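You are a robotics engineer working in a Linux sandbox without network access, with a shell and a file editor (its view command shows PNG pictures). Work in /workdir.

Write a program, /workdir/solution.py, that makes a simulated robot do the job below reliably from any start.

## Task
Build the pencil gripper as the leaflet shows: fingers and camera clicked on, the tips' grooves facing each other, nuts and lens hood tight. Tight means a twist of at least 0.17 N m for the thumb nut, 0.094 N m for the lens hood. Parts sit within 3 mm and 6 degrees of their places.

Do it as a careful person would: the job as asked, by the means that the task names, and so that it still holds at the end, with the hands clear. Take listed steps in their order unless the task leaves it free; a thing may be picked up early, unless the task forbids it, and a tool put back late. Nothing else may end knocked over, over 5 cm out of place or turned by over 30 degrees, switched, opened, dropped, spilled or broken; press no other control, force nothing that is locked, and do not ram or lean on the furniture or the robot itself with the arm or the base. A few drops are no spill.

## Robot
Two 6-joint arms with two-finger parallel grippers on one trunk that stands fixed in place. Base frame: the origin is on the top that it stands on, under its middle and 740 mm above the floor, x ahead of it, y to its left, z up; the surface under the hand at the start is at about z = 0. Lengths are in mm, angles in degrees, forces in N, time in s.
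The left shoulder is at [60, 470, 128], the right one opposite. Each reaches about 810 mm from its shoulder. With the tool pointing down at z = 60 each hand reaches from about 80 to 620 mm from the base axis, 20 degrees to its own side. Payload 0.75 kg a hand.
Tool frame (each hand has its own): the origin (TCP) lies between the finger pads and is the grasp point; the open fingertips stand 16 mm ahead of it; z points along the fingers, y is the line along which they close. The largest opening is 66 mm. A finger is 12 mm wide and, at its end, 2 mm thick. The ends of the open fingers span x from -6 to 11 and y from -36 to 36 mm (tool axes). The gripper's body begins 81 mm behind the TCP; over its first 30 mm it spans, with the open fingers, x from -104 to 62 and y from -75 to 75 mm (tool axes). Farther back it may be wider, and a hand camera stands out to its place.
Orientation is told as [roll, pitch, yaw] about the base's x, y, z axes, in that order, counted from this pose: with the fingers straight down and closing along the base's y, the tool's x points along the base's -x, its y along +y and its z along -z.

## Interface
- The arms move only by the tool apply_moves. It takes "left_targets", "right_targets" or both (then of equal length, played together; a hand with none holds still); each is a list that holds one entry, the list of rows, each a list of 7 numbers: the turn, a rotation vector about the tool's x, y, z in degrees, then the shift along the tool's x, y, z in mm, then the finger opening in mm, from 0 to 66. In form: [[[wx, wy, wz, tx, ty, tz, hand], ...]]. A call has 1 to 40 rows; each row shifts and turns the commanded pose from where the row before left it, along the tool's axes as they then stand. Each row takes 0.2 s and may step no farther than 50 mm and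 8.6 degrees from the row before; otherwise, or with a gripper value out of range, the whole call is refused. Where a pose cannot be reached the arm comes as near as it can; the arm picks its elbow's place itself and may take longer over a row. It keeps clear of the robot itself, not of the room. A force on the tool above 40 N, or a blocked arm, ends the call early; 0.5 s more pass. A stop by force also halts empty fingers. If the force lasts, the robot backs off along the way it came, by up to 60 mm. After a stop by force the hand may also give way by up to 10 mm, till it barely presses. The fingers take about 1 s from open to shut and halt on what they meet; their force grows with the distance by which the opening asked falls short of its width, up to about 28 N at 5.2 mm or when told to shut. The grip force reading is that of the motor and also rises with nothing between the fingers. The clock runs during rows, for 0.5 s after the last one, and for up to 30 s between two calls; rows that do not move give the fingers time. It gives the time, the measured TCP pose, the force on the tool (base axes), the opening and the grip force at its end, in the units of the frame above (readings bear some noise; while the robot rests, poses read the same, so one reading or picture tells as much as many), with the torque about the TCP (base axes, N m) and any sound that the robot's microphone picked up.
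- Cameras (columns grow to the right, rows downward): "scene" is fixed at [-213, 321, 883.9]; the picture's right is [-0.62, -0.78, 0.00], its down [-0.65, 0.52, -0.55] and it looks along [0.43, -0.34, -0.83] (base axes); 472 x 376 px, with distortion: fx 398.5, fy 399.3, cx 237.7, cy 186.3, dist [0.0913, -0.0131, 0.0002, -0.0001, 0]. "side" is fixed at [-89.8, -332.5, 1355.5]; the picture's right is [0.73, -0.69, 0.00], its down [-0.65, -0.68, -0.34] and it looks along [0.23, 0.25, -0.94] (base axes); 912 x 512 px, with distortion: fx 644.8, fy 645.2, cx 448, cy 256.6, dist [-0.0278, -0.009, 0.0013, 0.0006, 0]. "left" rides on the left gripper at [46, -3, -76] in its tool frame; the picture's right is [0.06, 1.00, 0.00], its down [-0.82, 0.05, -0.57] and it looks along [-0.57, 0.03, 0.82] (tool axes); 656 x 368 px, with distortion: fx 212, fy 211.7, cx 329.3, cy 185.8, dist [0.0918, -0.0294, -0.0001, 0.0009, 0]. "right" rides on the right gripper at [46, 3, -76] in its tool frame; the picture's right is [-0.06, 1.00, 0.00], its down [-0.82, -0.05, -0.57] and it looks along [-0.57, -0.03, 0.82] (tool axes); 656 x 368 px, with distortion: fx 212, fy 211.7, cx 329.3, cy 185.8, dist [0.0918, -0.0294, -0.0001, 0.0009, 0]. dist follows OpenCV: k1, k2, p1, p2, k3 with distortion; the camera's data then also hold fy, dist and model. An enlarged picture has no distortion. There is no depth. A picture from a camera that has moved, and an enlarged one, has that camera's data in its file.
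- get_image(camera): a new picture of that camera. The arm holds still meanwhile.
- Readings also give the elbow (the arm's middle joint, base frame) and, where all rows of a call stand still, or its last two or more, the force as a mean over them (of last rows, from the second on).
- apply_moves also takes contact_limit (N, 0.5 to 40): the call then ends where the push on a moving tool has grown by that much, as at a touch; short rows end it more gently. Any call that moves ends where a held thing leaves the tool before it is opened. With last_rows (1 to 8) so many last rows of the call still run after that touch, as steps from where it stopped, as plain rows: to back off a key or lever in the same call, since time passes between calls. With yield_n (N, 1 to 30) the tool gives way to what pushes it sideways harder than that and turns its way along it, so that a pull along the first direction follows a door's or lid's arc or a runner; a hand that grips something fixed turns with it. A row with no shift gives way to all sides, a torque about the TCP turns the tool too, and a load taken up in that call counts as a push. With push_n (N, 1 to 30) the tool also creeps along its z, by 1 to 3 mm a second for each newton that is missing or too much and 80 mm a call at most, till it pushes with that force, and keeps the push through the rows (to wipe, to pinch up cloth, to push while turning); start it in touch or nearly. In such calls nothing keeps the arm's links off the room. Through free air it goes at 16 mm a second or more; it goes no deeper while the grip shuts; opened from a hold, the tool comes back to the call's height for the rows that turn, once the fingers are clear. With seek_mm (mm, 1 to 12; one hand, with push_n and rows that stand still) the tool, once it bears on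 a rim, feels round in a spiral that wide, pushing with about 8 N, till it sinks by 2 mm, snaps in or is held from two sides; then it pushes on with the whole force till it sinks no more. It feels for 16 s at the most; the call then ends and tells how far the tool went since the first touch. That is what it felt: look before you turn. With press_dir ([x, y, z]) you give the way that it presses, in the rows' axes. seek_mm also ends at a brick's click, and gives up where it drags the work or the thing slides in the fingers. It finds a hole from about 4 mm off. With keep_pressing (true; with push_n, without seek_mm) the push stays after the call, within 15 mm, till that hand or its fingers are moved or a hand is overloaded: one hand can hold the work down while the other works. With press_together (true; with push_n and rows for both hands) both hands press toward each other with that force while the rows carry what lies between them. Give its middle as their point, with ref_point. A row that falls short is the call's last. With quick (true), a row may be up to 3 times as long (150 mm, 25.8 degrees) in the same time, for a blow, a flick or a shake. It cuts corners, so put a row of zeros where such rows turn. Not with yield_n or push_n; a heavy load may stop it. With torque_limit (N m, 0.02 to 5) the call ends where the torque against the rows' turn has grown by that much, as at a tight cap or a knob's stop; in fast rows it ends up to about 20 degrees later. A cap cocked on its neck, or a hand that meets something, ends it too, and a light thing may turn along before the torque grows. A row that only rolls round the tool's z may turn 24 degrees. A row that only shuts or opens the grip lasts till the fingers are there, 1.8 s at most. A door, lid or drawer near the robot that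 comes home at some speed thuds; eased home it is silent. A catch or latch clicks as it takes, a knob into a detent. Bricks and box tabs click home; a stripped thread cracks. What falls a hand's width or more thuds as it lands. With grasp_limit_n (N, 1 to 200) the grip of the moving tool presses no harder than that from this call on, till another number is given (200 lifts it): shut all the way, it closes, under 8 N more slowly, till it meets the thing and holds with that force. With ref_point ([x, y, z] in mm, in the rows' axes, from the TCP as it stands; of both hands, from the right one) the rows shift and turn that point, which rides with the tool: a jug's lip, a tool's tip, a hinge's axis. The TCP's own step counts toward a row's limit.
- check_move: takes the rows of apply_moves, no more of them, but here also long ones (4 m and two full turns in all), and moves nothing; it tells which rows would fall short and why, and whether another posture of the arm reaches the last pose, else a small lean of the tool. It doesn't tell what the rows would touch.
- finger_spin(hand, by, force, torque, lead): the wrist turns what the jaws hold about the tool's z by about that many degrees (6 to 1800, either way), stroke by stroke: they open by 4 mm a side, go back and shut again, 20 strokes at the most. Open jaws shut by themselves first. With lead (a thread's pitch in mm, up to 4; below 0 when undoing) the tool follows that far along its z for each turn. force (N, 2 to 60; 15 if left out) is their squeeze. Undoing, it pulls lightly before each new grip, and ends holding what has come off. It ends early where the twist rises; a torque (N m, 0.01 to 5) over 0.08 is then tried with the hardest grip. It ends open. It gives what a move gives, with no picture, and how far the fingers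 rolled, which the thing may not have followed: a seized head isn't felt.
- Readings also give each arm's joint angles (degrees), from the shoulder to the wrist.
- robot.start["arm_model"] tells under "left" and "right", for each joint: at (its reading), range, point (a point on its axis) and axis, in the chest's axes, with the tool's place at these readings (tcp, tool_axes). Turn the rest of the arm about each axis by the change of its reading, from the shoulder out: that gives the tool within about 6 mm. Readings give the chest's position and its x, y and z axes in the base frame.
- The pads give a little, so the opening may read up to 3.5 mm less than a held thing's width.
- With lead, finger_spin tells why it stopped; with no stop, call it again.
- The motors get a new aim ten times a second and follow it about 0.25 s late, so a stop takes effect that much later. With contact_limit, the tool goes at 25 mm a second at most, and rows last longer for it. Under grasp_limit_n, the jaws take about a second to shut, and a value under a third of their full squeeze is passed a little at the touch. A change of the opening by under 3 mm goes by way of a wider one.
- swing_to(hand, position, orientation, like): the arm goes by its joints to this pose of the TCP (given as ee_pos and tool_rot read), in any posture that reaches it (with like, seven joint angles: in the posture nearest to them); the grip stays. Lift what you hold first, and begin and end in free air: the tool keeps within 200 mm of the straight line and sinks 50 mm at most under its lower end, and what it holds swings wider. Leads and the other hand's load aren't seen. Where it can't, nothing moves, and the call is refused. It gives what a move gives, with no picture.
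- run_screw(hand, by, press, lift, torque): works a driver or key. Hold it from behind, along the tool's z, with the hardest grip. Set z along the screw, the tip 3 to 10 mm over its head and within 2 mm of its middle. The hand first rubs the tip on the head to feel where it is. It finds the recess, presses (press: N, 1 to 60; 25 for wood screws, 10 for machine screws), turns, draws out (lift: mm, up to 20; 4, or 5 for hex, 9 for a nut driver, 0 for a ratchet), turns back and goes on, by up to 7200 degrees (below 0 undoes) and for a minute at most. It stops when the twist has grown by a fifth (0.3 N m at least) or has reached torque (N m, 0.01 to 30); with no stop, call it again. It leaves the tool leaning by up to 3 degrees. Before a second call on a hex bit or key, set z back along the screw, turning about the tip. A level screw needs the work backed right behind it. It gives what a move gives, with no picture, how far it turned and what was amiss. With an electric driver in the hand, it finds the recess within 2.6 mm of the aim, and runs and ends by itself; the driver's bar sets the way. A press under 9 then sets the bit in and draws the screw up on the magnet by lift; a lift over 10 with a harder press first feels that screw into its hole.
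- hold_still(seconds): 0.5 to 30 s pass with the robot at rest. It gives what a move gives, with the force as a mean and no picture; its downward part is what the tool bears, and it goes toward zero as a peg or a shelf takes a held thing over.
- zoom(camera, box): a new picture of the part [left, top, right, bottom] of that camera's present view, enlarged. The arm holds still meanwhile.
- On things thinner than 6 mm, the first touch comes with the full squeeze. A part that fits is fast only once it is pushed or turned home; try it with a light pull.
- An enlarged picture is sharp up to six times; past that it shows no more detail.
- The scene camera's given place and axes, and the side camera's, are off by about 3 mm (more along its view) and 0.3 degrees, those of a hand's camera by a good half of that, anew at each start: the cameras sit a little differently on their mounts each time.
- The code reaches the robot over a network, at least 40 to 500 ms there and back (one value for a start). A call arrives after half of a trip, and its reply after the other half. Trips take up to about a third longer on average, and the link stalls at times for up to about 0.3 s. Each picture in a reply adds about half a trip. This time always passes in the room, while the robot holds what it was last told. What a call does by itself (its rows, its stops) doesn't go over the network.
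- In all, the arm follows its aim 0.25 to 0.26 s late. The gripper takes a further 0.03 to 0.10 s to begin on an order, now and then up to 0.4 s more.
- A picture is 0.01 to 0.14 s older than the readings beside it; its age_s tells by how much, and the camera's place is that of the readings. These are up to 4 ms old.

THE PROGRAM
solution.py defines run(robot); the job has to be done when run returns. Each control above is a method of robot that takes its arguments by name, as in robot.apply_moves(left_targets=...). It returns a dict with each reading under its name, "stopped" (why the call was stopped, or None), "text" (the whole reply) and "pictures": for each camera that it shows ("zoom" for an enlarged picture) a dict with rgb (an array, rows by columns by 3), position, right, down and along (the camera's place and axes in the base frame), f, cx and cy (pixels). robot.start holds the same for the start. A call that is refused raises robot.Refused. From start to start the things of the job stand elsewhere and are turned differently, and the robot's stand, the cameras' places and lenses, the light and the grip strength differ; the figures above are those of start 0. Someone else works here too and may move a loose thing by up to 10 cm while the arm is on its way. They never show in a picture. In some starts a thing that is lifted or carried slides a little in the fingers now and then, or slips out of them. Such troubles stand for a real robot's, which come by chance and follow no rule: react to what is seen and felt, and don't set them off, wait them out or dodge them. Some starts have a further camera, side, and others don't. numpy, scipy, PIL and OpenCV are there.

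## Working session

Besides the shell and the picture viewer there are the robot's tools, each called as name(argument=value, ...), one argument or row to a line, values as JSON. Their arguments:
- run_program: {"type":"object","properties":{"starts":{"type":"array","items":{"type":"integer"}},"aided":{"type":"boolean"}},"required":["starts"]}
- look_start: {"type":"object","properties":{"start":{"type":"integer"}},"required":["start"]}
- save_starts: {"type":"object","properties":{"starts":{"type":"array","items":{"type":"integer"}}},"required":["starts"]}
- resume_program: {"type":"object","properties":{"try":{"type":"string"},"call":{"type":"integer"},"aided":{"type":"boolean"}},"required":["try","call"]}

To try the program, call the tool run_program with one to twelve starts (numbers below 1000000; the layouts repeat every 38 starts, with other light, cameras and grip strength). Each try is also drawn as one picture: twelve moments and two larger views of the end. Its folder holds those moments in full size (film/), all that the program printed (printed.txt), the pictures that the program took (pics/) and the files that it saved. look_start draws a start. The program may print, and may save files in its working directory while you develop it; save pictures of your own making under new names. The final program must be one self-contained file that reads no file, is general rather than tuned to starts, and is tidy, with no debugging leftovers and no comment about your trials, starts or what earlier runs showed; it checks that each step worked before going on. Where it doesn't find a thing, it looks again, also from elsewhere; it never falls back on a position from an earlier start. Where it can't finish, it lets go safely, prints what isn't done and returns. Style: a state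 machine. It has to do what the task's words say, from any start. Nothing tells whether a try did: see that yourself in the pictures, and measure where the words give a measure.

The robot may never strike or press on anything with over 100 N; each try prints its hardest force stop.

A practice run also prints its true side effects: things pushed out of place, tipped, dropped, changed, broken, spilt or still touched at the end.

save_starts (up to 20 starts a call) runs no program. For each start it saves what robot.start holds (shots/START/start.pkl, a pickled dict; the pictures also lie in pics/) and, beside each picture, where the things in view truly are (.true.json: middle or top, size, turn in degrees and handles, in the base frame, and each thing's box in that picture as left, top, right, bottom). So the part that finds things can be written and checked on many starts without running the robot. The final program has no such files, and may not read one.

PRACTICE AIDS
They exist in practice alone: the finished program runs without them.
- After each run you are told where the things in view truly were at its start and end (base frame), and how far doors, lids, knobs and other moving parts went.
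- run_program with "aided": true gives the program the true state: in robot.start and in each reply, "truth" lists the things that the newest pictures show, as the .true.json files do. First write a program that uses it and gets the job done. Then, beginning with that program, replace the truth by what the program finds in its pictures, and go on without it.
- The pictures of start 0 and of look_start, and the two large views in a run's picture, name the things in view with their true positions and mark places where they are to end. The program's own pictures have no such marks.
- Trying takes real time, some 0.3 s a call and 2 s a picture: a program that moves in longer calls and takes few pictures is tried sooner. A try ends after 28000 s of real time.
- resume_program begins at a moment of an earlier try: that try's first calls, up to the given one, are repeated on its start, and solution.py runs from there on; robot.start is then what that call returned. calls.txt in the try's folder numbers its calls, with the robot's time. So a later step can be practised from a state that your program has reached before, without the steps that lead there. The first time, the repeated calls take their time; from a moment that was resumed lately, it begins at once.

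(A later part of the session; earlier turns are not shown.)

```bash
cd /workdir/dev; cat p_sight.py p_find.py
```

```text
from p_parts import *

# ---------------------------------------------------------------- looking

LENS, SIGHT, STRIP = np.array([46.6, 0, -75.9]), unit(np.array([-0.155, 0, 1])), (1320, 351)
FOUND, SURE = 0.45, 0.7


class Thing(Frame):
    """A frame with the shape of its kind; while it stands as it came, its rest belongs to that."""

    def __init__(self, estimate, kind, parent, local, doubt, resting=False):
        super().__init__(estimate, parent, local, doubt)
        self.kind, self.resting, self.relief, self.held = kind, resting and kind.rest is not None, None, False
        self.score = 0.0

    def shape(self):
        return self.kind.shape + self.kind.rest.shape if self.resting else self.kind.shape

    def put_down(self, parent, local, doubt):
        self.held = False
        self.put(parent, local, doubt)

    def holds(self, point, margin):
        """Whether the point lies over or under the thing, or within the margin of that."""
        corners = carry(self.pose(), self.shape().corners())[:, :2].astype(np.float32)
        return cv2.pointPolygonTest(cv2.convexHull(corners), tuple(point[:2]), True) > -margin


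# Each tint's brightness (as a logarithm), redness and blueness against the table's colour: mean and scatter.
TINTS = {'table': ((-0.2, 0.0, 0.0), (0.45, 0.08, 0.08)), 'white': ((0.25, 0.05, -0.08), (0.3, 0.1, 0.1)),
         'black': ((-1.8, 0.06, -0.08), (0.55, 0.17, 0.17)), 'grey': ((-0.6, 0.03, -0.01), (0.7, 0.1, 0.1)),
         'metal': ((-0.2, 0.04, -0.03), (0.9, 0.1, 0.1)), 'brass': ((-0.3, 0.4, -1.0), (0.8, 0.2, 0.22)),
         'wood': ((-0.3, 0.4, -0.62), (0.7, 0.17, 0.15)), 'red': ((-0.7, 1.55, -0.85), (0.7, 0.4, 0.25)),
         'orange': ((-0.4, 1.07, -1.1), (0.6, 0.2, 0.2)), 'blue': ((-0.65, -0.45, 1.0), (0.8, 0.15, 0.35)),
         'mint': ((-0.1, -0.9, -0.06), (0.6, 0.35, 0.15)), 'green': ((-1.2, -0.5, -0.55), (0.8, 0.4, 0.25))}


def likeness(colours, tint):
    mean, scatter = TINTS[tint]
    return (1 / (1 + ((((colours - mean) / scatter) ** 2).sum(-1) / 5) ** 3)).astype(np.float32)


def trial_twists(picture, shape, T, doubt, step, period):
    """Twists that cover the doubt of the pose as far as shifts within the picture don't, step pixels apart;
    also the twist for a shift of a pixel and how far such shifts may go."""
    corners = shape.corners()[::max(1, len(shape.corners()) // 40)]
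    slopes = np.stack([edge_slopes(picture, T, corners, np.tile(way, (len(corners), 1))) for way in np.eye(2)], 1)
    mean = slopes.mean(0)
    shifts = mean @ doubt @ mean.T
    per_pixel = doubt @ mean.T @ np.linalg.inv(shifts)
    values, axes = np.linalg.eigh(doubt - per_pixel @ mean @ doubt)
    rest = axes * np.sqrt(np.maximum(values, 0))
    _, sizes, ways = np.linalg.svd((slopes - mean).reshape(-1, 6) @ rest / np.sqrt(len(corners)), full_matrices=False)
    twists = np.zeros((1, 6))
    for size, way in zip(sizes[:2], ways):
        twist = rest @ way
        far = min(2.5, (period or 360) * DEG / 2 / max(abs(twist[5]), 1e-9))
        count = min(int(far * size / step + 0.5), 18)
        twists = (twists[:, None] + np.linspace(-far, far, 2 * count + 1)[:, None] * twist * (count > 0)).reshape(-1, 6)
    return twists, per_pixel, 3 * np.sqrt(np.linalg.eigvalsh(shifts).max())


def locate(picture, shape, T, doubt, screen, period=360):
    """The best fit of a shape that is expected at T before the camera."""
    middle = pose((shape.corners().min(0) + shape.corners().max(0)) / 2)
    centred, A = shape.placed(inv(middle)), adjoint(inv(middle))
    size = norm(centred.corners()).max() * picture.f / norm((T @ middle)[:3, 3])
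    shrink = int(np.clip(size / 35, 1, 4))
    twists, per_pixel, radius = trial_twists(picture, centred, T @ middle, A @ doubt @ A.T, 1.5 * shrink + 1, period)
    starts = [T]
    if radius > 6 or len(twists) > 1:
        found = []
        for twist in twists:
            trial = twisted(T @ middle, twist)
            for score, shift, _ in slide(picture, centred, trial, min(radius + 4, 260), screen, shrink):
                moved = twisted(T @ middle, twist + per_pixel @ shift)
                wanted = picture.project(trial[:3, 3]) + shift
                moved = shifted_in_view(picture, moved, wanted - picture.project(moved[:3, 3]))
                found.append((score - 0.03 * (norm(shift) / (radius + 4)) ** 2, moved @ inv(middle)))
        starts = [start for _, start in sorted(found, key=lambda each: -each[0])[:3]] or starts
    spacing = np.clip(size / 25, 2.5, 6)
    fits = [refine([(picture, np.eye(4), screen)], shape, start, T, doubt, 3 + 2 * shrink, spacing) for start in starts]
    return max(fits, key=lambda fit: fit.quality)


class Eye:
    """A hand's camera: takes enlarged pictures of things and lets the estimate learn from them."""

    def __init__(self, cell, arm):
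        self.cell, self.name, self.arm, self.frame = cell, arm.side, arm, arm.camera
        self.data = cell.link.robot.start['pictures'][arm.side]
        self.plain, self.table = Picture(self.data), None

    def pixels(self, points):
        """Where points of the base frame lie in the plain picture, lens and all."""
        seen = carry(inv(self.frame.pose()), points)
        rays = np.clip(seen[:, :2] / np.maximum(seen[:, 2:], 5), -1.6, 1.6)
        k, r2 = self.data['dist'], (rays ** 2).sum(1, keepdims=True)
        return rays * (1 + k[0] * r2 + k[1] * r2 ** 2) * self.plain.f + self.plain.centre

    def take(self, box=None):
        """A picture of the box, or the plain one."""
        if box is None:
            data = self.cell.link.call('get_image', camera=self.name)['pictures'][self.name]
        else:
            data = self.cell.link.call('zoom', camera=self.name, box=[float(side) for side in box])['pictures']['zoom']
        picture = Picture(data)
        read = self.arm.read_pose(self.arm.joints) @ self.arm.mount
        picture.turn = pose(turn=read[:3, :3].T @ picture.read[:3, :3])
        self.arm.age()
        return picture

    def aim(self, thing, margin, most=5.0):
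        """An enlarged picture that holds the thing with a margin in mm."""
        points = carry(thing.pose(), thing.shape().corners())
        pixels, size = self.pixels(points), self.plain.size
        pad = margin * self.plain.f / norm(points - self.frame.pose()[:3, 3]).min() + 3
        low, high = np.clip(pixels.min(0) - pad, 0, size), np.clip(pixels.max(0) + pad, 0, size)
        half = size / 2 * np.clip(((high - low) / size).max(), 1 / most, 1)
        if half[0] > 0.36 * size[0]:
            return self.take()
        middle = np.clip((low + high) / 2, half, size - half)
        return self.take([*(middle - half), *(middle + half)])

    def panorama(self):
        """One sharp picture of the whole strip that the hand's camera sees clear of the fingers."""
        (width, height), f = STRIP, 760.0
        along = SIGHT @ self.arm.mount[:3, :3]
        turn = rot(unit(np.cross((0, 0, 1), along)) * np.arccos(along[2]))
        rays = np.dstack([*np.meshgrid(np.arange(width) - width / 2 + 0.5, np.arange(height) - height / 2 + 0.5),
                          np.full((height, width), f)]) @ turn.T
        total, weights = 0, 0
        for left in (20, 206, 392):
            tile = self.take([left, 0, left + 244, 137])
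            pixels = tile.project(rays @ tile.turn[:3, :3])
            weight = np.exp(np.minimum(pixels, tile.size - pixels).min(-1, keepdims=True).clip(-300, 60) / 8)
            total, weights = total + weight * tile.sample(pixels, tile.rgb), weights + weight
        picture = Picture(dict(rgb=(total / weights).astype(np.uint8), f=f, cx=width / 2, cy=height / 2, position=np.zeros(3),
                               right=turn[:, 0], down=turn[:, 1], along=turn[:, 2]))
        picture.turn = pose(turn=turn)
        return picture

    def screen(self, picture, but=()):
        """All that may hide a thing in the picture, in the camera's axes."""
        seen_from = inv(self.frame.pose() @ picture.turn)
        shapes = [both_fingers(FINGER_END + FINGER_ROOT, self.arm.width).placed(seen_from @ self.arm.pose())]
        for thing in self.cell.things:
            centre = carry(seen_from @ thing.pose(), thing.kind.centre)
            if thing not in but and centre[2] > 10 and picture.inside(picture.project(centre), -1.5 * thing.kind.radius * picture.f / centre[2]):
                shapes.append(thing.shape().unmarked().placed(seen_from @ thing.pose()))
        return sum(shapes)

    def floor(self, picture, frame, centre, radius):
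        """The least doubt of one sight, as the shapes are only known so well; most of it lies along the view."""
        ray = (inv(frame.pose()) @ self.frame.pose())[:3, 3] - centre
        doubt = spread(0.06 + 0.3 * norm(ray) / picture.f, 15 / radius)
        doubt[:3, :3] += np.outer(ray, ray) * (0.3 / radius) ** 2
        return adjoint(pose(centre)) @ doubt @ adjoint(pose(centre)).T

    def fit(self, picture, thing, looser=0.0, turn=np.eye(4)):
        T = inv(self.frame.pose() @ picture.turn) @ thing.pose() @ turn
        doubt = self.cell.estimate.doubt(self.frame, thing) + self.floor(picture, thing, thing.kind.centre, thing.kind.radius)
        return locate(picture, thing.shape(), T, doubt + looser, self.screen(picture, [thing]), thing.kind.period)

    def refit(self, picture, thing, looser, turns=()):
        """The fit where the thing is expected, unless a looser or a turned one is clearly better; then it is loosened."""
        fit = self.fit(picture, thing)
        other, turn = max(((self.fit(picture, thing, looser, turn), turn) for turn in (np.eye(4), *turns)), key=lambda each: each[0].quality)
        if other.quality < fit.quality + 0.05:
            return fit
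        thing.put(thing.parent, thing.local @ turn, looser)
        return other

    def accept(self, picture, frame, fit, centre, radius):
        floor = self.floor(picture, frame, centre, radius)
        self.cell.estimate.learn(self.frame, frame, picture.turn @ fit.T, fit.info, fit.pull, floor)

    def see(self, picture, thing, least=0.45, fit=None):
        """Fits the thing to the picture and, if it shows there, learns from that."""
        fit = fit or self.fit(picture, thing)
        shown = fit.quality >= least and fit.count >= 20
        if shown:
            self.accept(picture, thing, fit, thing.kind.centre, thing.kind.radius)
        return shown

    def colours(self, picture, rgb):
        """Brightness, redness and blueness of colours of the picture, against the table in it."""
        def against(values, table):
            shares = (values + 4.0) / (table + 4.0)
            (r, g, b), mean = np.moveaxis(shares, -1, 0), shares.mean(-1)
            return np.stack([np.log(mean), (r - g) / mean, (b - (r + g) / 2) / mean], -1)

        if picture.table is None:
            some = picture.rgb[::8, ::8].reshape(-1, 3)
            self.table = np.median(some, 0) if self.table is None else self.table
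            bare = some[likeness(against(some, self.table), 'table') > 0.3]
            picture.table = np.median(bare, 0) if len(bare) > 0.1 * len(some) else self.table
        return against(rgb, picture.table)

    def rate(self, picture, shape, fit, screen):
        """How well a fit bears out a thing on the table: by its edges, by its tints, and by bare table round it."""
        seen = shape.placed(fit.T)
        corners = picture.project(seen.corners())
        step = max(2.0, np.ptp(corners, axis=0).max() / 30)
        low, high = corners.min(0) - 3 * step, corners.max(0) + 3 * step
        grid = np.dstack(np.meshgrid(*(np.arange(a, b, step) for a, b in zip(low, high))))
        pixels = grid.reshape(-1, 2)
        depth, face = seen.cast(picture.rays(pixels))
        shown = picture.inside(pixels) & (screen.cast(picture.rays(pixels))[0] >= depth)
        body = (face >= 0).reshape(grid.shape[:2]).astype(np.uint8)
        around = (cv2.dilate(body, np.ones((7, 7))) > cv2.dilate(body, np.ones((3, 3)))).ravel() & shown
        colours = self.colours(picture, picture.sample(grid, picture.rgb).reshape(-1, 3))
        tints = sum(likeness(colours[shown & (face >= 0) & (seen.tints[face] == tint)], tint).sum() for tint in set(seen.tints))
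        bare = likeness(colours[around], 'table').sum() / (around.sum() + 1)
        visible, needed = body.ravel()[shown].sum(), np.clip(50 / np.ptp(shape.corners(), axis=0).max(), 0.5, 0.9)
        self.parts = fit.quality, tints / (visible + 1), bare, visible / body.sum()
        return fit.quality * min(1, 1.3 * tints / (visible + 1)) * min(1, 0.3 + bare) * min(1, visible / body.sum() / needed) ** 2

    def in_view(self, picture, thing):
        """The share of the thing that lies within the picture and before all else."""
        points = carry(inv(self.frame.pose() @ picture.turn) @ thing.pose(), thing.kind.shape.corners())
        pixels = picture.project(points)
        shown = picture.inside(pixels)
        return (shown & (self.screen(picture, [thing]).cast(picture.rays(pixels))[0] > points[:, 2])).mean() if shown.any() else 0.0

    def recognise(self, picture, thing, fit=None):
        """Like see, for a thing on the table, with its tints taken into account. Tells its score."""
        fit = fit or self.fit(picture, thing)
        score = self.rate(picture, thing.shape(), fit, self.screen(picture, [thing]))
        if score > FOUND:
            thing.score = max(thing.score, score)
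            self.accept(picture, thing, fit, thing.kind.centre, thing.kind.radius)
        return score

    def see_fingers(self):
        """The fingers' outline tells how the camera sits on the hand."""
        arm, picture = self.arm, self.take([200, 95, 456, 239])
        T = inv(self.frame.pose() @ picture.turn) @ arm.pose()
        fit = locate(picture, both_fingers(FINGER_END, arm.width), T, self.cell.estimate.doubt(self.frame, arm.tool) + spread(0.1, 0.05),
                     both_fingers(FINGER_ROOT, arm.width).placed(T))
        if fit.quality > 0.4:
            self.accept(picture, arm.tool, fit, np.zeros(3), 100)


def on_table(T, shift, turn):
    """The doubt of a thing on the table; how one that has tipped over rests is less sure."""
    A, tipped = adjoint(pose(turn=T[:3, :3].T)), lean_of(T) > 1
    return A @ spread([shift, shift, 0.05 + tipped], [0.05 + 3 * tipped, 0.05 + 3 * tipped, turn]) @ A.T


def in_hand(part, shift, turn):
    """The doubt of a part that may have slid and turned between the finger pads."""
    A = adjoint(inv(part.local) @ pose((3, 0, 12)))
    return A @ spread(np.array([1, 0.2, 1]) * shift, np.array([0.25, 1, 0.25]) * turn) @ A.T
from p_sight import *

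# ---------------------------------------------------------------- finding things

def likely_places(picture, kind, colours, free, scale):
    """Pixels round which edges of all directions and the kind's tint lie thick; scale is in pixels to the mm."""
    gx, gy = (cv2.Scharr(cv2.resize(picture.tone, colours.shape[1::-1], interpolation=cv2.INTER_AREA), -1, *way) / 32
              for way in ((1, 0), (0, 1)))
    tensor = np.dstack([(gx * gx).sum(2), (gx * gy).sum(2), (gy * gy).sum(2)])
    weight = free * cv2.dilate(likeness(colours, kind.tint), np.ones((3, 3))) / (tensor[..., 0] + tensor[..., 2] + 0.1)
    size = 0.45 * kind.radius * scale / COARSE
    xx, xy, yy = cv2.GaussianBlur(tensor * weight[..., None], (0, 0), size, borderType=cv2.BORDER_CONSTANT).transpose(2, 0, 1)
    corner = ((xx + yy) / 2 - np.hypot((xx - yy) / 2, xy)) * size
    vs, us = np.nonzero((corner >= cv2.dilate(corner, np.ones((2 * int(size) + 1,) * 2))) & (corner > 0.12))
    return (np.c_[us, vs][np.argsort(-corner[vs, us])[:6]] + 0.5) * COARSE - 0.5


def on_plane(picture, camera, pixel, height):
    ray = camera[:3, :3] @ np.r_[picture.rays(pixel), 1]
    return camera[:3, 3] + ray * (height - camera[2, 3]) / ray[2]


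class Sighting:
    """A fit of a kind that lies on the table in one of its ways."""

    def __init__(self, kind, T, fit, score, lying):
        self.kind, self.T, self.fit, self.score, self.lying = kind, T, fit, score, lying


def best_sighting(eye, picture, screen, kind, pixel, lays):
    """Tries the kind near the pixel, lying in each of these ways and turned every way."""
    camera, trials = eye.frame.pose() @ picture.turn, []
    for lay in lays:
        shape, centre = kind.shape_at(lay), carry(lay, kind.centre)
        spot = on_plane(picture, camera, pixel, centre[2])
        size = kind.radius * picture.f / norm(spot - camera[:3, 3])
        shrink = int(np.clip(size / 22, 2, 5))
        period = 360 if lean_of(lay) > 1 else kind.period
        for yaw in np.linspace(0, period, int(period * DEG * size / (2.6 * shrink)) + 1, endpoint=False):
            T = at(*spot[:2], 0, yaw) @ at(*-centre[:2]) @ lay
            for score, shift, _ in slide(picture, shape, inv(camera) @ T, 0.8 * size + 8, screen, shrink, 1):
                trials.append((score, pose(on_plane(picture, camera, pixel + shift, centre[2]) - spot) @ T, lay, shape, shrink))
    best = None
    for rank, (score, T, lay, shape, shrink) in enumerate(sorted(trials, key=lambda trial: -trial[0])[:5]):
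        if score < 0.33:
            break
        H = adjoint(inv(T)) @ eye.frame.motion()
        doubt = H @ eye.cell.estimate.cov @ H.T + on_table(T, 6, 8)
        fit = refine([(picture, np.eye(4), screen)], shape, inv(camera) @ T, inv(camera) @ T, doubt, 3 + 2 * shrink, 4)
        score = eye.rate(picture, shape, fit, screen)
        if best is None or score > best.score:
            best = Sighting(kind, T, fit, score, lay)
    return best


def scan(eye, picture, wanted, tipped=False):
    """Sees again the known things in the picture and adds things of the wanted kinds.
    A thing of a poor score gives way to a better reading of the same place."""
    cell = eye.cell
    for thing in sorted(cell.lying(), key=lambda thing: -thing.kind.radius):
        if eye.in_view(picture, thing) > 0.6:
            eye.recognise(picture, thing)
    colours = eye.colours(picture, picture.coarse())
    scale = picture.f / eye.frame.pose()[2, 3]
    for small in (False, True):
        kinds = [kind for kind in wanted if (kind.radius <= 50) == small]
        doubtful = [thing for thing in cell.lying() if thing.score < SURE and thing.kind.radius <= 50]
        screen = eye.screen(picture, doubtful)
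        free = 1 - cv2.dilate(covered(picture, screen), np.ones((3, 3)))
        if small:
            free *= 1 - too_broad(clutter(eye, picture, screen))
        sightings = [best_sighting(eye, picture, screen, kind, pixel, kind.lays if tipped else kind.lays[:1])
                     for kind in kinds for pixel in likely_places(picture, kind, colours, free, scale)]
        sightings = [each for each in sightings if each is not None and each.score > FOUND]
        for each in sorted(sightings, key=lambda each: (FOUND - each.score) * np.sqrt(each.fit.count)):
            centre = carry(eye.frame.pose() @ picture.turn @ each.fit.T, each.kind.centre)
            rivals = [thing for thing in cell.things if thing.holds(centre, 4)]
            if all(thing in doubtful and thing.score < each.score - 0.03 for thing in rivals):
                cell.things = [thing for thing in cell.things if thing not in rivals]
                thing = cell.add(each.kind, each.T, on_table(each.T, 50, 30), each.lying is each.kind.lays[0])
                thing.score = each.score
                eye.accept(picture, thing, each.fit, each.kind.centre, each.kind.radius)


def confirm(eye, part):
    """Looks closely at a part on the table and at its neighbours. Tells whether it is there, be it turned about."""
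    kind, picture = part.kind, eye.aim(part, 22)
    about = [pose(kind.centre) @ at(yaw=180) @ pose(-kind.centre)] if kind.period == 360 and lean_of(part.pose()) < 10 else []
    if eye.recognise(picture, part, eye.refit(picture, part, on_table(part.pose(), 6, 10), about)) < FOUND:
        return False
    for thing in eye.cell.lying():
        if thing is not part and thing.kind is not BASE and eye.in_view(picture, thing) > 0.6:
            eye.recognise(picture, thing)
    return True


def round_kernel(size):
    return cv2.getStructuringElement(cv2.MORPH_ELLIPSE, (size, size))


def clutter(eye, picture, known):
    """The coarse pixels that show neither bare table, nor a mere line on it, nor the known shape."""
    edges = norm(np.dstack([cv2.Scharr(picture.tone, -1, 1, 0), cv2.Scharr(picture.tone, -1, 0, 1)])) / 32 > 0.4
    busy = cv2.resize(edges.astype(np.float32), tuple(picture.size // COARSE), interpolation=cv2.INTER_AREA) > 0.3
    busy |= likeness(eye.colours(picture, picture.coarse()), 'table') < 0.2
    busy = (busy & (cv2.dilate(covered(picture, known), round_kernel(11)) == 0)).astype(np.uint8)
    return cv2.morphologyEx(cv2.morphologyEx(busy, cv2.MORPH_CLOSE, round_kernel(17)), cv2.MORPH_OPEN, round_kernel(13))


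def too_broad(busy):
    """The clutter that is too broad to be a small part, as a printed card is."""
    core = (cv2.blur(busy.astype(np.float32), (61, 31)) > 0.8).astype(np.uint8)
    return cv2.dilate(core, np.ones((35, 65))) * cv2.morphologyEx(busy, cv2.MORPH_CLOSE, round_kernel(31))


class Ground:
    """Where the table has been seen bare, and where something stands that is none of the known things."""
    CORNER, SIZE, STEP = np.array([-200, -900]), np.array([1100, 1800]), 4

    def __init__(self):
        self.seen, self.bare = np.zeros((2, *self.SIZE // self.STEP), bool)
        self.height = self.wall = np.zeros(self.seen.shape, np.float32)

    def mark(self, eye, picture, camera):
        busy = clutter(eye, picture, sum(thing.shape().unmarked().placed(inv(camera) @ thing.pose()) for thing in eye.cell.things))
        cells = (np.indices(self.seen.shape).transpose(1, 2, 0) + 0.5) * self.STEP + self.CORNER
        pixels = picture.project(carry(inv(camera), np.pad(cells, ((0, 0), (0, 0), (0, 1)))))
        seen = picture.inside(pixels, 12)
        self.seen |= seen
        self.bare |= seen & (picture.sample(pixels / COARSE, cv2.dilate(busy, round_kernel(3)))[..., 0] == 0)
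        self.rebuild()

    def rebuild(self):
        """Unknown things are taken to be as high as a tall part. Behind the last bare place, a card may lean."""
        rows = np.arange(len(self.bare), dtype=np.float32)[:, None]
        last = np.where(self.seen.any(0), (self.bare * rows).max(0, keepdims=True), len(rows)).astype(np.float32)
        last = cv2.morphologyEx(last, cv2.MORPH_OPEN, np.ones((1, 21)))
        self.wall = np.clip((rows - np.maximum(last, (440 - self.CORNER[0]) / self.STEP)) * self.STEP * 1.85, 0, 268)
        self.height = np.maximum(self.wall, 60 * (self.seen & ~self.bare & (self.wall == 0)))
        self.height = np.maximum(self.height, cv2.dilate(self.wall * (self.wall > 65), np.ones((5, 5))))

    def walled(self, point):
        return self.wall[tuple(np.clip((point[:2] - self.CORNER) // self.STEP, 0, np.array(self.wall.shape) - 1).astype(int))] > 25


def covered(picture, shape):
    """The coarse pixels that the shape, given in the camera's axes, covers."""
    width, height = picture.size // COARSE
    pixels = (np.dstack(np.meshgrid(np.arange(width), np.arange(height))).reshape(-1, 2) + 0.5) * COARSE - 0.5
    return (shape.cast(picture.rays(pixels))[1] >= 0).reshape(height, width).astype(np.float32)


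class Cell:
    """The robot and all that it knows of its table."""

    def __init__(self, robot):
        self.link, self.estimate, self.ground, self.things = Link(robot), Estimate(), Ground(), []
        self.arms = self.link.arms = [Arm(self.link, self.estimate, side) for side in ('left', 'right')]
        for arm in self.arms:
            arm.eye = Eye(self, arm)
            self.add(PEDESTAL, at(*arm.shoulder[:2, 3]), spread(0, 0))
        self.add(POLE, at(), spread(0, 0))

    def add(self, kind, T, doubt, resting=False):
        self.things.append(Thing(self.estimate, kind, None, T, doubt, resting))
        return self.things[-1]

    def lying(self):
        """The base and the parts that lie on the table."""
        return [thing for thing in self.things if thing.parent is None and (thing.kind.grips or thing.kind is BASE)]

    def take_up(self, part, arm, hold):
        """The fingers have shut on the part: they centre it and square it, and leave the rest of its pose as it was."""
        if part.resting:
            self.add(part.kind.rest, part.pose(), on_table(part.pose(), 1.5, 2))
        pads = pose((3, 0, 12))
        off = twist_between(pads, inv(arm.pose()) @ part.pose() @ hold @ pads) * (1, 0, 1, 0, 1, 0)
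        part.resting, part.held = False, True
        part.put(arm.tool, twisted(pads, off) @ inv(hold @ pads), spread(0.1, 0.3))
        part.loosen(in_hand(part, 0.4, 1.0))
```

```bash
cd /workdir/dev; cat p_plan.py
```

```text
from p_find import *

# ---------------------------------------------------------------- planning

def lattice(low, high, step):
    axes = [np.linspace(a, b, int(np.ceil((b - a) / step)) + 1) for a, b in zip(low, high)]
    return np.stack(np.meshgrid(*axes, indexing='ij'), -1).reshape(-1, len(axes))


def finger_points():
    levels = np.array([(-70, -22, 27, 4, 32), (-52, -26, 31, 4, 34), (-44, -23, 28.5, 4, 34), (-38, -20, 24, 4, 32),
                       (-30, -17.5, 17.5, 4, 23), (16, -1.5, 8.7, 0, 1.7)])
    points = []
    for z in np.r_[-70:-10:6, -10:17:2]:
        back, front, inner, outer = (np.interp(z, levels[:, 0], column) for column in levels.T[1:])
        points.append(lattice((back, inner, z), (front, outer, z), 5))
    return np.concatenate(points)


FINGER_POINTS = finger_points()
BODY_POINTS = np.concatenate([lattice(low, high, 7) for low, high in (
    ((-25, -77, -72), (25, 77, -72)), ((-110, -22, -94), (-25, 22, -94)), ((25, -22, -72), (62, 22, -72)),
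    ((-115, -50, -135), (70, 50, -135)))])


def hand_points(opening):
    one = FINGER_POINTS + (0, opening / 2, 0)
    return np.concatenate([one, one * (1, -1, 1), BODY_POINTS])


class Terrain:
    """The height of what stands on each square millimetre of the table, grown sideways by several margins."""
    CORNER, SIZE, MARGINS = Ground.CORNER, Ground.SIZE, (1, 4, 12)

    def __init__(self, things, ground):
        height = np.kron(ground.height, np.ones((ground.STEP,) * 2)).astype(np.float32)
        for thing in things:
            low, relief = self.relief(thing)
            first, last = np.clip([low - self.CORNER, low - self.CORNER + relief.shape], 0, self.SIZE)
            skip = first - (low - self.CORNER)
            patch = height[first[0]:last[0], first[1]:last[1]]
            np.maximum(patch, relief[skip[0]:skip[0] + patch.shape[0], skip[1]:skip[1] + patch.shape[1]], out=patch)
        self.maps = {m: cv2.dilate(height, round_kernel(2 * m + 1)) for m in self.MARGINS}

    @staticmethod
    def relief(thing):
        T = thing.pose()
        if thing.relief is None or abs((T - thing.relief[0])[:3] * (60, 60, 60, 1)).max() > 0.5:
            shape, far = thing.shape().placed(T), 1e5
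            low, high = np.floor(shape.corners().min(0)[:2]), np.ceil(shape.corners().max(0)[:2])
            above = pose((*low, far)) @ np.diag([1.0, -1, -1, 1])
            depth = shape.placed(inv(above)).cast(lattice((0, 0), high - low, 1) * (1, -1) / far)[0]
            thing.relief = T, low.astype(int), np.maximum(far - depth, 0).reshape((high - low).astype(int) + 1)
        return thing.relief[1:]

    def clearance(self, points, margin):
        """How high the lowest of the points is above what lies within the margin of it."""
        cells = np.clip(np.round(points[:, :2]).astype(int) - self.CORNER, 0, self.SIZE - 1)
        return (points[:, 2] - self.maps[margin][cells[:, 0], cells[:, 1]]).min()


def comfortable(q):
    """Not at full stretch, nor with the upper arm leaning far back, where the room is unknown."""
    return q is not None and q[2] > 22 and q[1] > -14


def strain(arm, T):
    """How ill a pose suits an arm; infinite where it lies beyond it."""
    q = arm.joints_for(T)
    if not comfortable(q) or (q - JOINT_RANGE[0] < 4).any() or (JOINT_RANGE[1] - q < 3).any():
        return np.inf
    wrist = T[:3, 3] - HAND * T[:3, 2] - arm.shoulder[:3, 3]
    return max(0, norm(wrist) - 555) / 20 + max(0, 200 - norm(wrist[:2])) / 20 + 0.1 * (q[5] / 170) ** 2


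def joints_near(arm, T):
    """Joints that bring the tool's point to T's, with the hand leaning to or from the shoulder as far as that takes."""
    out = (T[:3, 3] - arm.shoulder[:3, 3]) * (1, 1, 0)
    across = unit(np.cross(out, (0, 0, 1))) * (1 if norm(out) > 380 else -1)
    for lean in range(0, 60, 2):
        q = arm.joints_for(pose(T[:3, 3], rot(across * lean * DEG) @ T[:3, :3]))
        if comfortable(q):
            return q
    return None


def raised(T, height):
    return pose((0, 0, height)) @ T


def upright_leg(arm, T, rise):
    """Joint angles along the way straight up from T, without T itself."""
    leg = [joints_near(arm, raised(T, dz)) for dz in np.linspace(0, rise, int(abs(rise) / 8) + 2)[1:]]
    if any(q is None for q in leg):
        raise Trouble('a pose is out of reach')
    return leg


def route(arm, goal, terrain, points):
    """Legs of joint angles that lead up, across and down to the joints of the goal, as low as is clear."""
    start = arm.joints
    first, last = arm.pose_at(start), arm.pose_at(goal)
    shares = np.linspace(0, 1, int(max(norm(first[:3, 3] - last[:3, 3]) / 15, abs(goal - start).max() / 6)) + 2)
    across = [arm.pose_at(start + t * (goal - start)) for t in shares]
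    detours = sorted(((rise, pull) for rise in range(0, 300, 15) for pull in (0, 50, 100)), key=lambda each: each[0] + 0.7 * each[1])
    for margin, (rise, pull) in itertools.product(Terrain.MARGINS[::-1], detours):
        level = []
        for t, T in zip(shares, across):
            height = max(first[2, 3] + t * (last[2, 3] - first[2, 3]), min(first[2, 3], last[2, 3]) + rise)
            inward = unit((arm.shoulder[:3, 3] - T[:3, 3]) * (1, 1, 0)) * pull * min(1, 4 * t, 4 - 4 * t)
            q = joints_near(arm, pose(inward + (0, 0, height - T[2, 3])) @ T)
            if q is None or terrain.clearance(carry(arm.pose_at(q), points), margin) < 10:
                break
            level.append(q)
        else:
            up, down = (upright_leg(arm, T, arm.pose_at(q)[2, 3] - T[2, 3]) for T, q in ((first, level[0]), (last, level[-1])))
            return [leg for leg in ([start, *up], level, [*down[::-1], goal]) if abs(leg[0] - leg[-1]).max() > 0.05]
    raise Trouble('no clear way was found')


def viewpoint(arm, spot, distance, terrain, yaw=0, lowest=0.0):
    """The tool's pose for the most upright view of the spot that the arm can take, if any."""
    options, points = [], hand_points(WIDEST)
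    for lean, tilt in lattice((-42, -30), (42, 30), 6):
        T = at(yaw=yaw) @ pose(turn=rot((tilt * DEG, 0, 0))) @ DOWN @ pitched(lean)
        slant = np.arccos(-T[2, :3] @ SIGHT) / DEG
        options.append(((slant / 15) ** 2 + (tilt / 15) ** 2, pose(spot - carry(T, LENS + distance * SIGHT)) @ T))
    least, best = np.inf, None
    for cost, T in sorted(options, key=lambda option: option[0]):
        if cost < least and T[2, 3] >= lowest:
            cost += strain(arm, T)
            if cost < least and terrain.clearance(carry(T, points), 12) > 25:
                least, best = cost, T
    return best


class Hold:
    """A way to hold a part: the tool's pose in the part's axes, the part's width there, and how ill it serves."""

    def __init__(self, tool, width, cost):
        self.tool, self.width, self.cost = tool, width, cost
        self.straight = lean_of(tool) < 3 and tool[2, 2] < 0 and norm(carry(tool, (0, 0, 12))[:2]) < 2.5

    def turned(self, turn):
        return Hold(turn @ self.tool, self.width, self.cost)


def holds(kind):
    for rank, (point, yaw, width) in enumerate(kind.grips):
        for flip in (0, 180) if kind.period == 360 else (0,):
            for pitch in (*range(-170, -30, 10), *range(-32, 33, 8), *range(40, 181, 10)):
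                ends = pose((0 if kind.threaded and not pitch else -3, 0, -11 - 3.5 * abs(np.sin(pitch * DEG))))
                yield Hold(raised(at(*point, yaw + flip), 5) @ DOWN @ pitched(pitch) @ ends, width, 0.5 * rank)


class Stance:
    """A hand at a part: the turn of the part's symmetry that it uses, the fingers' opening, and how ill that serves."""

    def __init__(self, cost=np.inf, turn=np.eye(4), opening=None):
        self.cost, self.turn, self.opening = cost, turn, opening


class Errand:
    """An arm takes a part and brings it to its seat, or to a spot on the table where it can be taken better."""

    def __init__(self, cost, arm, part, hold, take, put, spot):
        self.cost, self.arm, self.part, self.take, self.put, self.spot = cost, arm, part, take, put, spot
        self.hold, self.turn = hold.turned(take.turn), put.turn @ inv(take.turn)

    def grasp_pose(self):
        return self.part.pose() @ self.hold.tool


# The gaps beside the part, the margins round the fingers, and how ill those serve.
PICKING = ((7, 12, 0), (5, 4, 0.4), (4, 1, 1.5), (2.5, 1, 3))
PLACING = ((4, 4, 0), (3, 1, 0.7), (1.5, 1, 2))
RELAY_COST = 3.0


class Planner:
    """Finds the least ill way of a part to its seat, by spots on the table if need be. Shunned tool poses cost more."""

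    def __init__(self, cell, step, seat, shunned, part, hold=None):
        self.arms, self.kind, self.shunned, self.part = cell.arms, step.kind, shunned, part
        self.terrain, self.holds = terrain_of(cell, part), [*holds(step.kind), *([hold] if hold else [])]
        self.onward = {}
        for (arm, each), put in self.stances(seat, step.entry + 6, PLACING, step.sink).items():
            if each.straight or not step.kind.threaded:
                self.onward[arm, each] = put.cost + max(0, lean_of(each.tool) - 34) / 2, None, put
        if hold:
            self.takes = {(arm, hold): Stance(0) for arm in self.arms if arm.tool is part.parent}
        else:
            self.takes = self.stances(part.pose(), 20, PICKING, keep_near=0.5)

    def stances(self, T, rise, gaps, sink=0.0, keep_near=0.0):
        """For each arm and hold, the best way to have it on the part at T, and to rise from there.
        The finger ends may meet things over the last sink mm."""
        found = {}
        for hold in self.holds:
            for turn in self.kind.turns:
                tool = T @ turn @ hold.tool
                if tool[2, 2] > -0.6 or abs(tool[2, 1]) > 0.2:
                    continue
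                for arm in self.arms:
                    best = found.get((arm, hold), Stance())
                    cost = lean_of(tool) / 20 + strain(arm, tool)
                    if cost < best.cost:
                        cost += (max(0, strain(arm, raised(tool, rise)) - strain(arm, tool))
                                 + keep_near * (1 - nearness(raised(tool, 45), arm.pose()))
                                 + sum(5 * nearness(tool, pose) for who, pose in self.shunned if who is arm))
                    for gap, margin, extra in gaps:
                        opening = min(hold.width + 2 * gap, WIDEST)
                        if cost + extra < best.cost and self.terrain.clearance(carry(tool, hand_points(opening)), margin) > 0.3 - sink:
                            best = found[arm, hold] = Stance(cost + extra, turn, opening)
        return found

    def spots(self):
        """For one free place after the other, the ways in which the part can be laid there."""
        kind, tipped = self.kind, self.part.pose()[2, 2] < 0.9
        lays = [at()] * (kind is not BOARD) + [lay for lay in kind.lays[1:] if tipped and abs(lay[2, 2]) < 0.5]
        taken = []
        for place in sorted(lattice((90, -350), (440, 350), 25), key=lambda place: norm((place - (170, 0)) * (0.6, 1))):
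            spots = [at(*place, 0, yaw) @ at(*-carry(lay, kind.centre)[:2]) @ lay
                     for lay in lays for yaw in range(0, 360 if lean_of(lay) > 1 else kind.period or 1, 30)]
            spots = [T for T in spots if self.terrain.clearance(carry(T, lattice(kind.low - 6, kind.high + 6, 12)) * (1, 1, 0), 12) >= 0]
            if spots and all(norm(place - other) > 30 for other in taken):
                taken.append(place)
                yield [(T, self.stances(T, 20, PICKING)) for T in spots]

    def best(self):
        errands = [Errand(hold.cost + take.cost + cost, arm, self.part, hold, take, put, spot)
                   for (arm, hold), take in self.takes.items() if (arm, hold) in self.onward
                   for cost, spot, put in [self.onward[arm, hold]]]
        return min(errands, key=lambda errand: errand.cost, default=None)

    def errand(self):
        if not self.takes or not self.onward:
            return None
        enough = RELAY_COST + 0.7 + min(take.cost for take in self.takes.values()) + min(each[0] for each in self.onward.values())
        known, more = [], self.spots()
        for tried in range(25):
            if self.best() and self.best().cost < enough + 0.2 * tried ** 2:
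                break
            known += next(more, [])
            for spot, stances in 3 * known:
                rest = RELAY_COST + min((stance.cost + hold.cost + self.onward[arm, hold][0] for (arm, hold), stance in stances.items()
                                         if (arm, hold) in self.onward), default=np.inf)
                for key, stance in stances.items():
                    if stance.cost + rest < self.onward.get(key, [np.inf])[0]:
                        self.onward[key] = stance.cost + rest, spot, stance
        return self.best()


def nearness(A, B):
    """One for the same pose, fading as the two differ."""
    off = twist_between(A, B)
    return np.exp(-(norm(off[:3]) / 30) ** 2 - (norm(off[3:]) / (20 * DEG)) ** 2)


def terrain_of(cell, without=None):
    return Terrain([thing for thing in cell.things if thing is not without and not thing.held], cell.ground)
```

```bash
cd /workdir/dev; cat p_job.py
```

```text
from p_plan import *

# ---------------------------------------------------------------- the job

PATIENCE = 10
ROWS = (300, 420, 180, 540, 60)


class Job:
    """The state machine. Each state is a method that returns the next one."""

    def __init__(self, robot):
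        self.cell = Cell(robot)
        self.base, self.mounted, self.errand = None, [], None
        self.begin_step()

    def run(self):
        state = self.survey
        while state is not None:
            try:
                state = state()
            except (Trouble, self.cell.link.robot.Refused) as trouble:
                state = self.recover(trouble)

    # ---- helpers

    def begin_step(self):
        self.troubles, self.shunned, self.refuted, self.last_seen = 0, [], [], np.array([ROWS[0], 0.0])

    @property
    def step(self):
        return STEPS[len(self.mounted)]

    def needed(self, kind):
        return 1 if kind is BASE else sum(step.kind is kind for step in STEPS[len(self.mounted):])

    def loose(self, kind):
        return sorted((thing for thing in self.cell.lying() if thing.kind is kind), key=lambda thing: -thing.score)

    def forget(self, part):
        self.last_seen = part.pose()[:2, 3]
        self.refuted.append((part.kind, self.last_seen))
        self.cell.things.remove(part)
        part.held = False

    def prune(self):
        """Keeps the best sightings of each kind, but no poor one that was refuted or lies on the leaflet."""
        for kind in KINDS:
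            things = self.loose(kind)
            kept = [thing for thing in things if thing.score > SURE or not (
                self.cell.ground.walled(thing.pose()[:2, 3])
                or any(other is kind and norm(place - thing.pose()[:2, 3]) < 15 for other, place in self.refuted))]
            self.cell.things = [thing for thing in self.cell.things if thing not in things or thing in kept[:self.needed(kind)]]

    def seat(self):
        """Where the part of this step belongs, going by how the parts that take it have come to sit."""
        step = self.step
        seat = step.seat
        if step.on is not None:
            mouth = at(*step.lead[:2], step.entry)
            found = self.mounted[step.on].local @ inv(STEPS[step.on].seat) @ seat @ mouth
            seat = at(*found[:2, 3], seat[2, 3] + step.entry, yaw_of(seat if step.kind is PINION else found)) @ inv(mouth)
        if step.kind is JAW:
            pinion = next(part for part in self.mounted if part.kind is PINION).local
            seat = seat @ at(x=(inv(seat) @ pinion)[0, 3] - PITCH_RADIUS * wrap(yaw_of(pinion), 30) * DEG)
        return self.base.pose() @ seat

    def place(self):
        """Where the errand's part is to end."""
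        return (self.seat() if self.errand.spot is None else self.errand.spot) @ self.errand.turn

    def target(self, height):
        """The tool's pose that has the held part this high over its place."""
        return raised(self.place(), height) @ inv(self.errand.part.local)

    def height(self):
        lead = self.step.lead
        return carry(self.errand.part.pose(), lead)[2] - carry(self.place(), lead)[2]

    def plan(self, parts, hold=None):
        errands = [Planner(self.cell, self.step, self.seat(), self.shunned, part, hold).errand() for part in parts]
        if not any(errands):
            raise Trouble(f'no way was found to take the {self.step.kind.name} to its seat')
        self.errand = min(filter(None, errands), key=lambda errand: errand.cost)

    def travel(self, arm, T, opening=None):
        """Takes the hand and what it holds through free air to the pose, or as near as the arm's length allows."""
        if arm.unsure:
            arm.resync()
        goal = joints_near(arm, T)
        if goal is None:
            raise Trouble('a pose is out of reach')
        points = [hand_points(arm.width), hand_points(arm.width if opening is None else opening)]
        points += [carry(thing.local, lattice(thing.kind.low, thing.kind.high, 12)) for thing in self.cell.things if thing.parent is arm.tool]
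        legs = route(arm, goal, terrain_of(self.cell), np.concatenate(points))
        if not (arm.glide(legs, 28, opening=opening, rest=2) if legs else arm.play([], opening, rest=3)):
            raise Trouble('a move was stopped')

    def rise(self, arm, height):
        if not arm.glide([[arm.joints] + upright_leg(arm, arm.pose(), height)], 8):
            raise Trouble('the way up was stopped')

    def park(self, *arms):
        for arm in arms:
            home = at(380, -440 * arm.sign, 285) @ DOWN
            if norm(arm.pose()[:3, 3] - home[:3, 3]) > 30:
                self.travel(arm, home)

    def clear_for(self, arm):
        self.park(*(other for other in self.cell.arms if other is not arm))

    def watch(self, arm, spot, distance, **how):
        """Brings the arm's camera over the spot, if it can."""
        T = viewpoint(arm, np.array(spot), distance, terrain_of(self.cell), **how)
        if T is not None:
            self.clear_for(arm)
            self.travel(arm, T, WIDEST)
        return T is not None

    def missing(self):
        return [kind for kind in KINDS if sum(thing.score > SURE for thing in self.loose(kind)) < self.needed(kind)]

    def holding(self):
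        arm = self.errand.arm
        arm.grip(0)
        return arm.width > self.errand.hold.width - 4.5

    # ---- finding the parts

    def survey(self):
        """Both hands pass over their sides of the table."""
        cell, views = self.cell, []
        for arm in cell.arms:
            arm.eye.see_fingers()
            self.travel(arm, raised(arm.pose(), max(0, 285 - arm.pose()[2, 3])))
        for arm in cell.arms:
            for x in ROWS:
                if self.watch(arm, (x, -230 * arm.sign, 0), 380, lowest=275):
                    views.append((arm, arm.joints, arm.eye.panorama()))
                    scan(arm.eye, views[-1][2], self.missing())
        self.prune()
        for arm, joints, picture in views:
            cell.ground.mark(arm.eye, picture, arm.pose_at(joints) @ arm.camera.local @ picture.turn)
        self.prune()
        return self.choose

    def search(self):
        """Looks for what is needed next, however it lies, beginning where it was last seen."""
        kind, (x, y) = self.step.kind if self.base else BASE, self.last_seen
        spots = [(x + dx, y) for dx in (0, -110, 110)]
        spots += sorted(((x, y) for x in (0, *ROWS) for y in (-400, -230, -60, 60, 230, 400)), key=lambda spot: norm((spot - self.last_seen) * (1, 0.4)))
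        for x, y in spots:
            arm = self.cell.arms[int(y < 0)]
            if self.watch(arm, (x, -arm.sign * np.clip(abs(y), 60, 400), 0), 380, lowest=275):
                picture = arm.eye.panorama()
                scan(arm.eye, picture, [each for each in self.missing() if each is kind or not self.loose(each)], tipped=True)
                self.prune()
                self.cell.ground.mark(arm.eye, picture, arm.camera.pose() @ picture.turn)
                if self.loose(kind):
                    return self.choose
        self.troubles = PATIENCE
        raise Trouble(f'the {kind.name} was not found')

    def calibrate(self):
        """Each hand looks at the base from two sides, which shows how its arm's readings err."""
        base = self.loose(BASE)[0]
        for arm in self.cell.arms[::-1]:
            for yaw, distance in ((0, 240), (90 * arm.sign, 200)):
                if self.watch(arm, carry(base.pose(), (0, 0, 40)), distance, yaw=yaw):
                    if not arm.eye.see(arm.eye.aim(base, 20), base):
                        self.forget(base)
                        raise Trouble('the base is not where it seemed to be')
        self.base = base
        return self.choose

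    # ---- taking a part

    def choose(self):
        self.errand = None
        if len(self.mounted) == len(STEPS) or self.troubles > PATIENCE:
            return self.finish
        if self.base is None:
            return self.calibrate if self.loose(BASE) else self.search
        if not self.loose(self.step.kind):
            return self.search
        self.plan(self.loose(self.step.kind))
        return self.approach

    def approach(self):
        """Looks at the part from close by, till the hand is over the place where it is best taken."""
        for _ in range(4):
            arm, part, aim = self.errand.arm, self.errand.part, self.errand.grasp_pose()
            self.clear_for(arm)
            self.travel(arm, raised(aim, 45), WIDEST)
            if not confirm(arm.eye, part):
                self.forget(part)
                raise Trouble(f'the {part.kind.name} is not where it was')
            self.plan([part])
            if self.errand.arm is arm and nearness(aim, self.errand.grasp_pose()) > 0.4:
                if arm.reaches(self.errand.grasp_pose()):
                    return self.grasp
                break
        self.shunned.append((arm, aim))
        raise Trouble(f'the hand does not get to the {part.kind.name}')

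    def grasp(self):
        errand = self.errand
        arm, part, tool = errand.arm, errand.part, errand.grasp_pose()
        down = upright_leg(arm, raised(tool, -5), 45)[::-1]
        if not (arm.glide([[arm.joints, down[0]]], 8, opening=errand.take.opening, rest=3) and arm.glide([down], 8)):
            raise Trouble(f'the way down to the {part.kind.name} was stopped')
        arm.settle(tool, carry(tool, (0, 0, 16)), (1.0, 1.0, 1.2, 2, 2, 2), tries=6)
        if not self.holding() or arm.width > errand.hold.width + 1.5:
            raise Trouble(f'the grip on the {part.kind.name} is not as wide as it should be')
        self.cell.take_up(part, arm, errand.hold.tool)
        self.rise(arm, 22)
        return self.carry

    def sight(self, margin):
        """Looks at the held part, which may have slid, and at what takes it."""
        arm, part = self.errand.arm, self.errand.part
        picture = arm.eye.aim(part, margin)
        part.loosen(in_hand(part, 0.15, 0.4))
        if not arm.eye.see(picture, part, fit=arm.eye.refit(picture, part, in_hand(part, 4, 10))):
            raise Trouble(f'the {part.kind.name} is not seen in the hand')
        if self.errand.spot is None:
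            plates = [thing for thing in self.mounted if thing.kind in (RING, SHELL, GUIDE, COVER)]
            for thing in dict.fromkeys([self.base] + plates[-1:] + ([] if self.step.on is None else [self.mounted[self.step.on]])):
                arm.eye.see(picture, thing, 0.5)

    def carry(self):
        errand, at_seat = self.errand, self.errand.spot is None
        self.travel(errand.arm, self.target(self.step.entry + 14 if at_seat else 20))
        self.sight(45 if at_seat else 15)
        slid = twist_between(errand.hold.tool, inv(errand.part.local))
        if norm(slid[:3]) > 3 or norm(slid[3:]) > 4 * DEG:
            return self.rethink
        return self.align if at_seat else self.set_down

    def rethink(self):
        """Plans anew with the part as it now sits in the hand."""
        part = self.errand.part
        self.plan([part], Hold(inv(part.local), self.errand.hold.width, 0))
        return self.carry

    def set_down(self):
        errand = self.errand
        arm, part = errand.arm, errand.part
        arm.move(self.target(3), 6)
        arm.move(self.target(-2), 3, rest=3, free=False)
        shift = carry(part.pose(), part.kind.centre) - carry(self.place(), part.kind.centre)
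        arm.grip(errand.put.opening)
        part.put_down(None, at(*shift[:2]) @ self.place(), on_table(self.place(), 1.5, 3))
        self.rise(arm, 45)
        return self.choose

    # ---- mounting it

    def align(self):
        arm, step = self.errand.arm, self.step
        tolerance = (step.play, step.play, 2.5, 1.0, 1.0, 0.45 if step.kind.radius > 30 else 1.0)
        if not arm.move(self.target(step.entry + 6), 5):
            raise Trouble('a move was stopped')
        for attempt in range(4):
            goal = self.target(step.entry - 0.5)
            if not arm.settle(goal, carry(goal @ self.errand.part.local, step.lead), tolerance, 5.5) and attempt:
                break
            self.sight(12)
        return self.insert

    def lower(self, height):
        if not self.errand.arm.move(self.target(height), 4, rest=3, free=False) and not self.holding():
            raise Trouble(f'the {self.step.kind.name} has left the hand')

    def insert(self):
        """Lowers the part till it bears; where it catches on the way, it is wiggled."""
        arm, step, stalls = self.errand.arm, self.step, 0
        self.clicks = self.cell.link.clicks
        arm.dip(self.height() - step.entry + 3)
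        if self.height() > step.entry - 1:
            arm.dip(3)
        while self.height() > step.bears + 1.2:
            before = self.height()
            self.lower(max(before - 8, step.bears - 4 - 2 * stalls))
            if before - self.height() < 0.4:
                stalls += 1
                if stalls > 3:
                    raise Trouble(f'the {step.kind.name} does not go in')
                self.wiggle(1.0 + stalls)
        return self.press

    def wiggle(self, radius):
        """Circles the command while the part bears lightly on what stops it."""
        arm, centre = self.errand.arm, self.target(self.height() - 3)
        angles = np.linspace(0, 4 * np.pi, 17)
        path = [arm.joints_for(pose(radius * np.sin(t / 4) * np.array([np.cos(t), np.sin(t), 0])) @ centre) for t in angles]
        arm.follow([q for q in path if q is not None], rest=3, free=False)

    def press(self):
        """Presses the part home, and one that clicks harder and harder till it does."""
        step = self.step
        for depth in (5, 8, 11, 14, 17):
            self.lower(self.height() - depth)
            if not step.clicks or self.cell.link.clicks > self.clicks:
                return self.screw if step.kind.threaded else self.release
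        raise Trouble(f'the {step.kind.name} does not click')

    def screwing_pose(self):
        """The tool on the thread's axis, turned as it is now."""
        arm = self.errand.arm
        return at(*self.seat()[:3, 3], yaw_of(arm.pose() @ DOWN)) @ at(z=self.step.kind.grips[0][0][2] + 17) @ DOWN

    def roll_range(self):
        """From where to where the last joint may turn with the open fingers clear, in the sense that tightens."""
        arm, terrain, tool = self.errand.arm, terrain_of(self.cell), self.screwing_pose()
        here, points = arm.joints[5], hand_points(self.errand.hold.width + 8)
        for margin in (4, 1):
            ends = []
            for way in (-arm.sign, arm.sign):
                angle = here
                while abs(angle + 5 * way) < 160 and terrain.clearance(carry(tool @ at(yaw=arm.sign * (angle + 5 * way - here)), points), margin) > -1:
                    angle += 5 * way
                ends.append(angle)
            if abs(ends[1] - ends[0]) >= 45:
                break
        return ends

    def regrip(self, angle):
        arm, width = self.errand.arm, self.errand.hold.width
        arm.play([], width + 8, rest=3)
        arm.roll(angle, 22)
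        arm.play([], 0, rest=3)
        if arm.width < width - 4.5:
            raise Trouble(f'the fingers missed the {self.step.kind.name}')

    def screw(self):
        """Starts the thread, centres the hand on it, and runs the part down stroke by stroke till the twist rises."""
        arm, step = self.errand.arm, self.step
        first, last = self.strokes = self.roll_range()
        arm.grip(0)
        arm.roll(last, 10, torque_limit=0.08)
        arm.grip(self.errand.hold.width + 8)
        self.errand.part.put_down(self.base, inv(self.base.pose()) @ self.seat(), SEATED)
        goal = self.screwing_pose()
        arm.settle(goal, carry(goal, (0, 0, 12)), (0.8, 0.8, 1.5, 1.5, 1.5, 10), tries=5)
        arm.grip(self.errand.hold.width + 8)
        self.idle_twists, self.turned = [], 0.0
        return self.run_down

    def run_down(self):
        arm, (first, last) = self.errand.arm, self.strokes
        while self.turned < 12 * 360:
            self.regrip(first)
            self.turned += max(abs(last - first), 20)
            if not arm.roll(last, 10, torque_limit=0.08):
                return self.tighten
            self.idle_twists.append(arm.twist)
        raise Trouble(f'the {self.step.kind.name} does not come tight')

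    def tighten(self):
        """Turns on in small steps till the twist is well over what is asked, or as high as the fingers can give."""
        arm, (first, last), tight = self.errand.arm, self.strokes, self.step.kind.tight
        friction = np.clip(np.median(self.idle_twists or [0.05]), 0, 0.15)
        for _ in range(4):
            self.regrip(first)
            twists = []
            for angle in np.linspace(first, first + arm.sign * min(75, abs(last - first)), int(min(75, abs(last - first)) / 3) + 1)[1:]:
                arm.roll(angle, 4)
                twists.append(arm.twist - friction)
                if len(twists) > 2 and np.mean(twists[-3:]) > 1.2 * tight + 0.035:
                    return self.release
            if np.mean(twists[-5:]) < 0.4 * tight:
                return self.run_down
        if np.mean(twists[-5:]) < tight:
            raise Trouble(f'the fingers slip on the {self.step.kind.name}')
        return self.release

    def release(self):
        errand = self.errand
        errand.arm.grip(errand.put.opening)
        errand.part.put_down(self.base, inv(self.base.pose()) @ self.seat(), SEATED)
        self.rise(errand.arm, 45)
        return self.verify

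    def verify(self):
        arm, part = self.errand.arm, self.errand.part
        self.travel(arm, arm.pose(), WIDEST)
        picture = arm.eye.aim(part, 20)
        arm.eye.see(picture, self.base, 0.5)
        seen = arm.eye.see(picture, part, 0.35, arm.eye.refit(picture, part, spread([3, 3, 6], [5, 5, 10])))
        self.mounted.append(part)
        self.begin_step()
        return self.choose

    # ---- trouble and the end

    def recover(self, trouble):
        print(trouble)
        self.troubles += 1
        if self.troubles > PATIENCE + 3:
            return self.report
        return self.choose if self.errand is None else self.back_off

    def back_off(self):
        """Lifts the hand clear. With the part still in it, it tries again; else the part is looked for."""
        errand = self.errand
        arm, part = errand.arm, errand.part
        if part.held and self.holding():
            self.rise(arm, max(10, self.step.entry + 14 - self.height()) if errand.spot is None else 20)
            if self.troubles % 3:
                return self.carry
            self.shunned.append((arm, self.target(0)))
            return self.rethink
        if part.held or part.parent is self.base:
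            self.forget(part)
        arm.grip(max(arm.width, errand.hold.width + 5))
        self.rise(arm, 45)
        return self.choose

    def finish(self):
        self.park(*self.cell.arms)
        return self.report

    def report(self):
        left = [step.kind.name for step in STEPS[len(self.mounted):]]
        print('not mounted: ' + ', '.join(left) if left else 'the gripper is built')


PITCH_RADIUS, SEATED = 12.0, spread([0.7, 0.7, 1.5], [1.0, 1.0, 1.5])


def run(robot):
    Job(robot).run()
```

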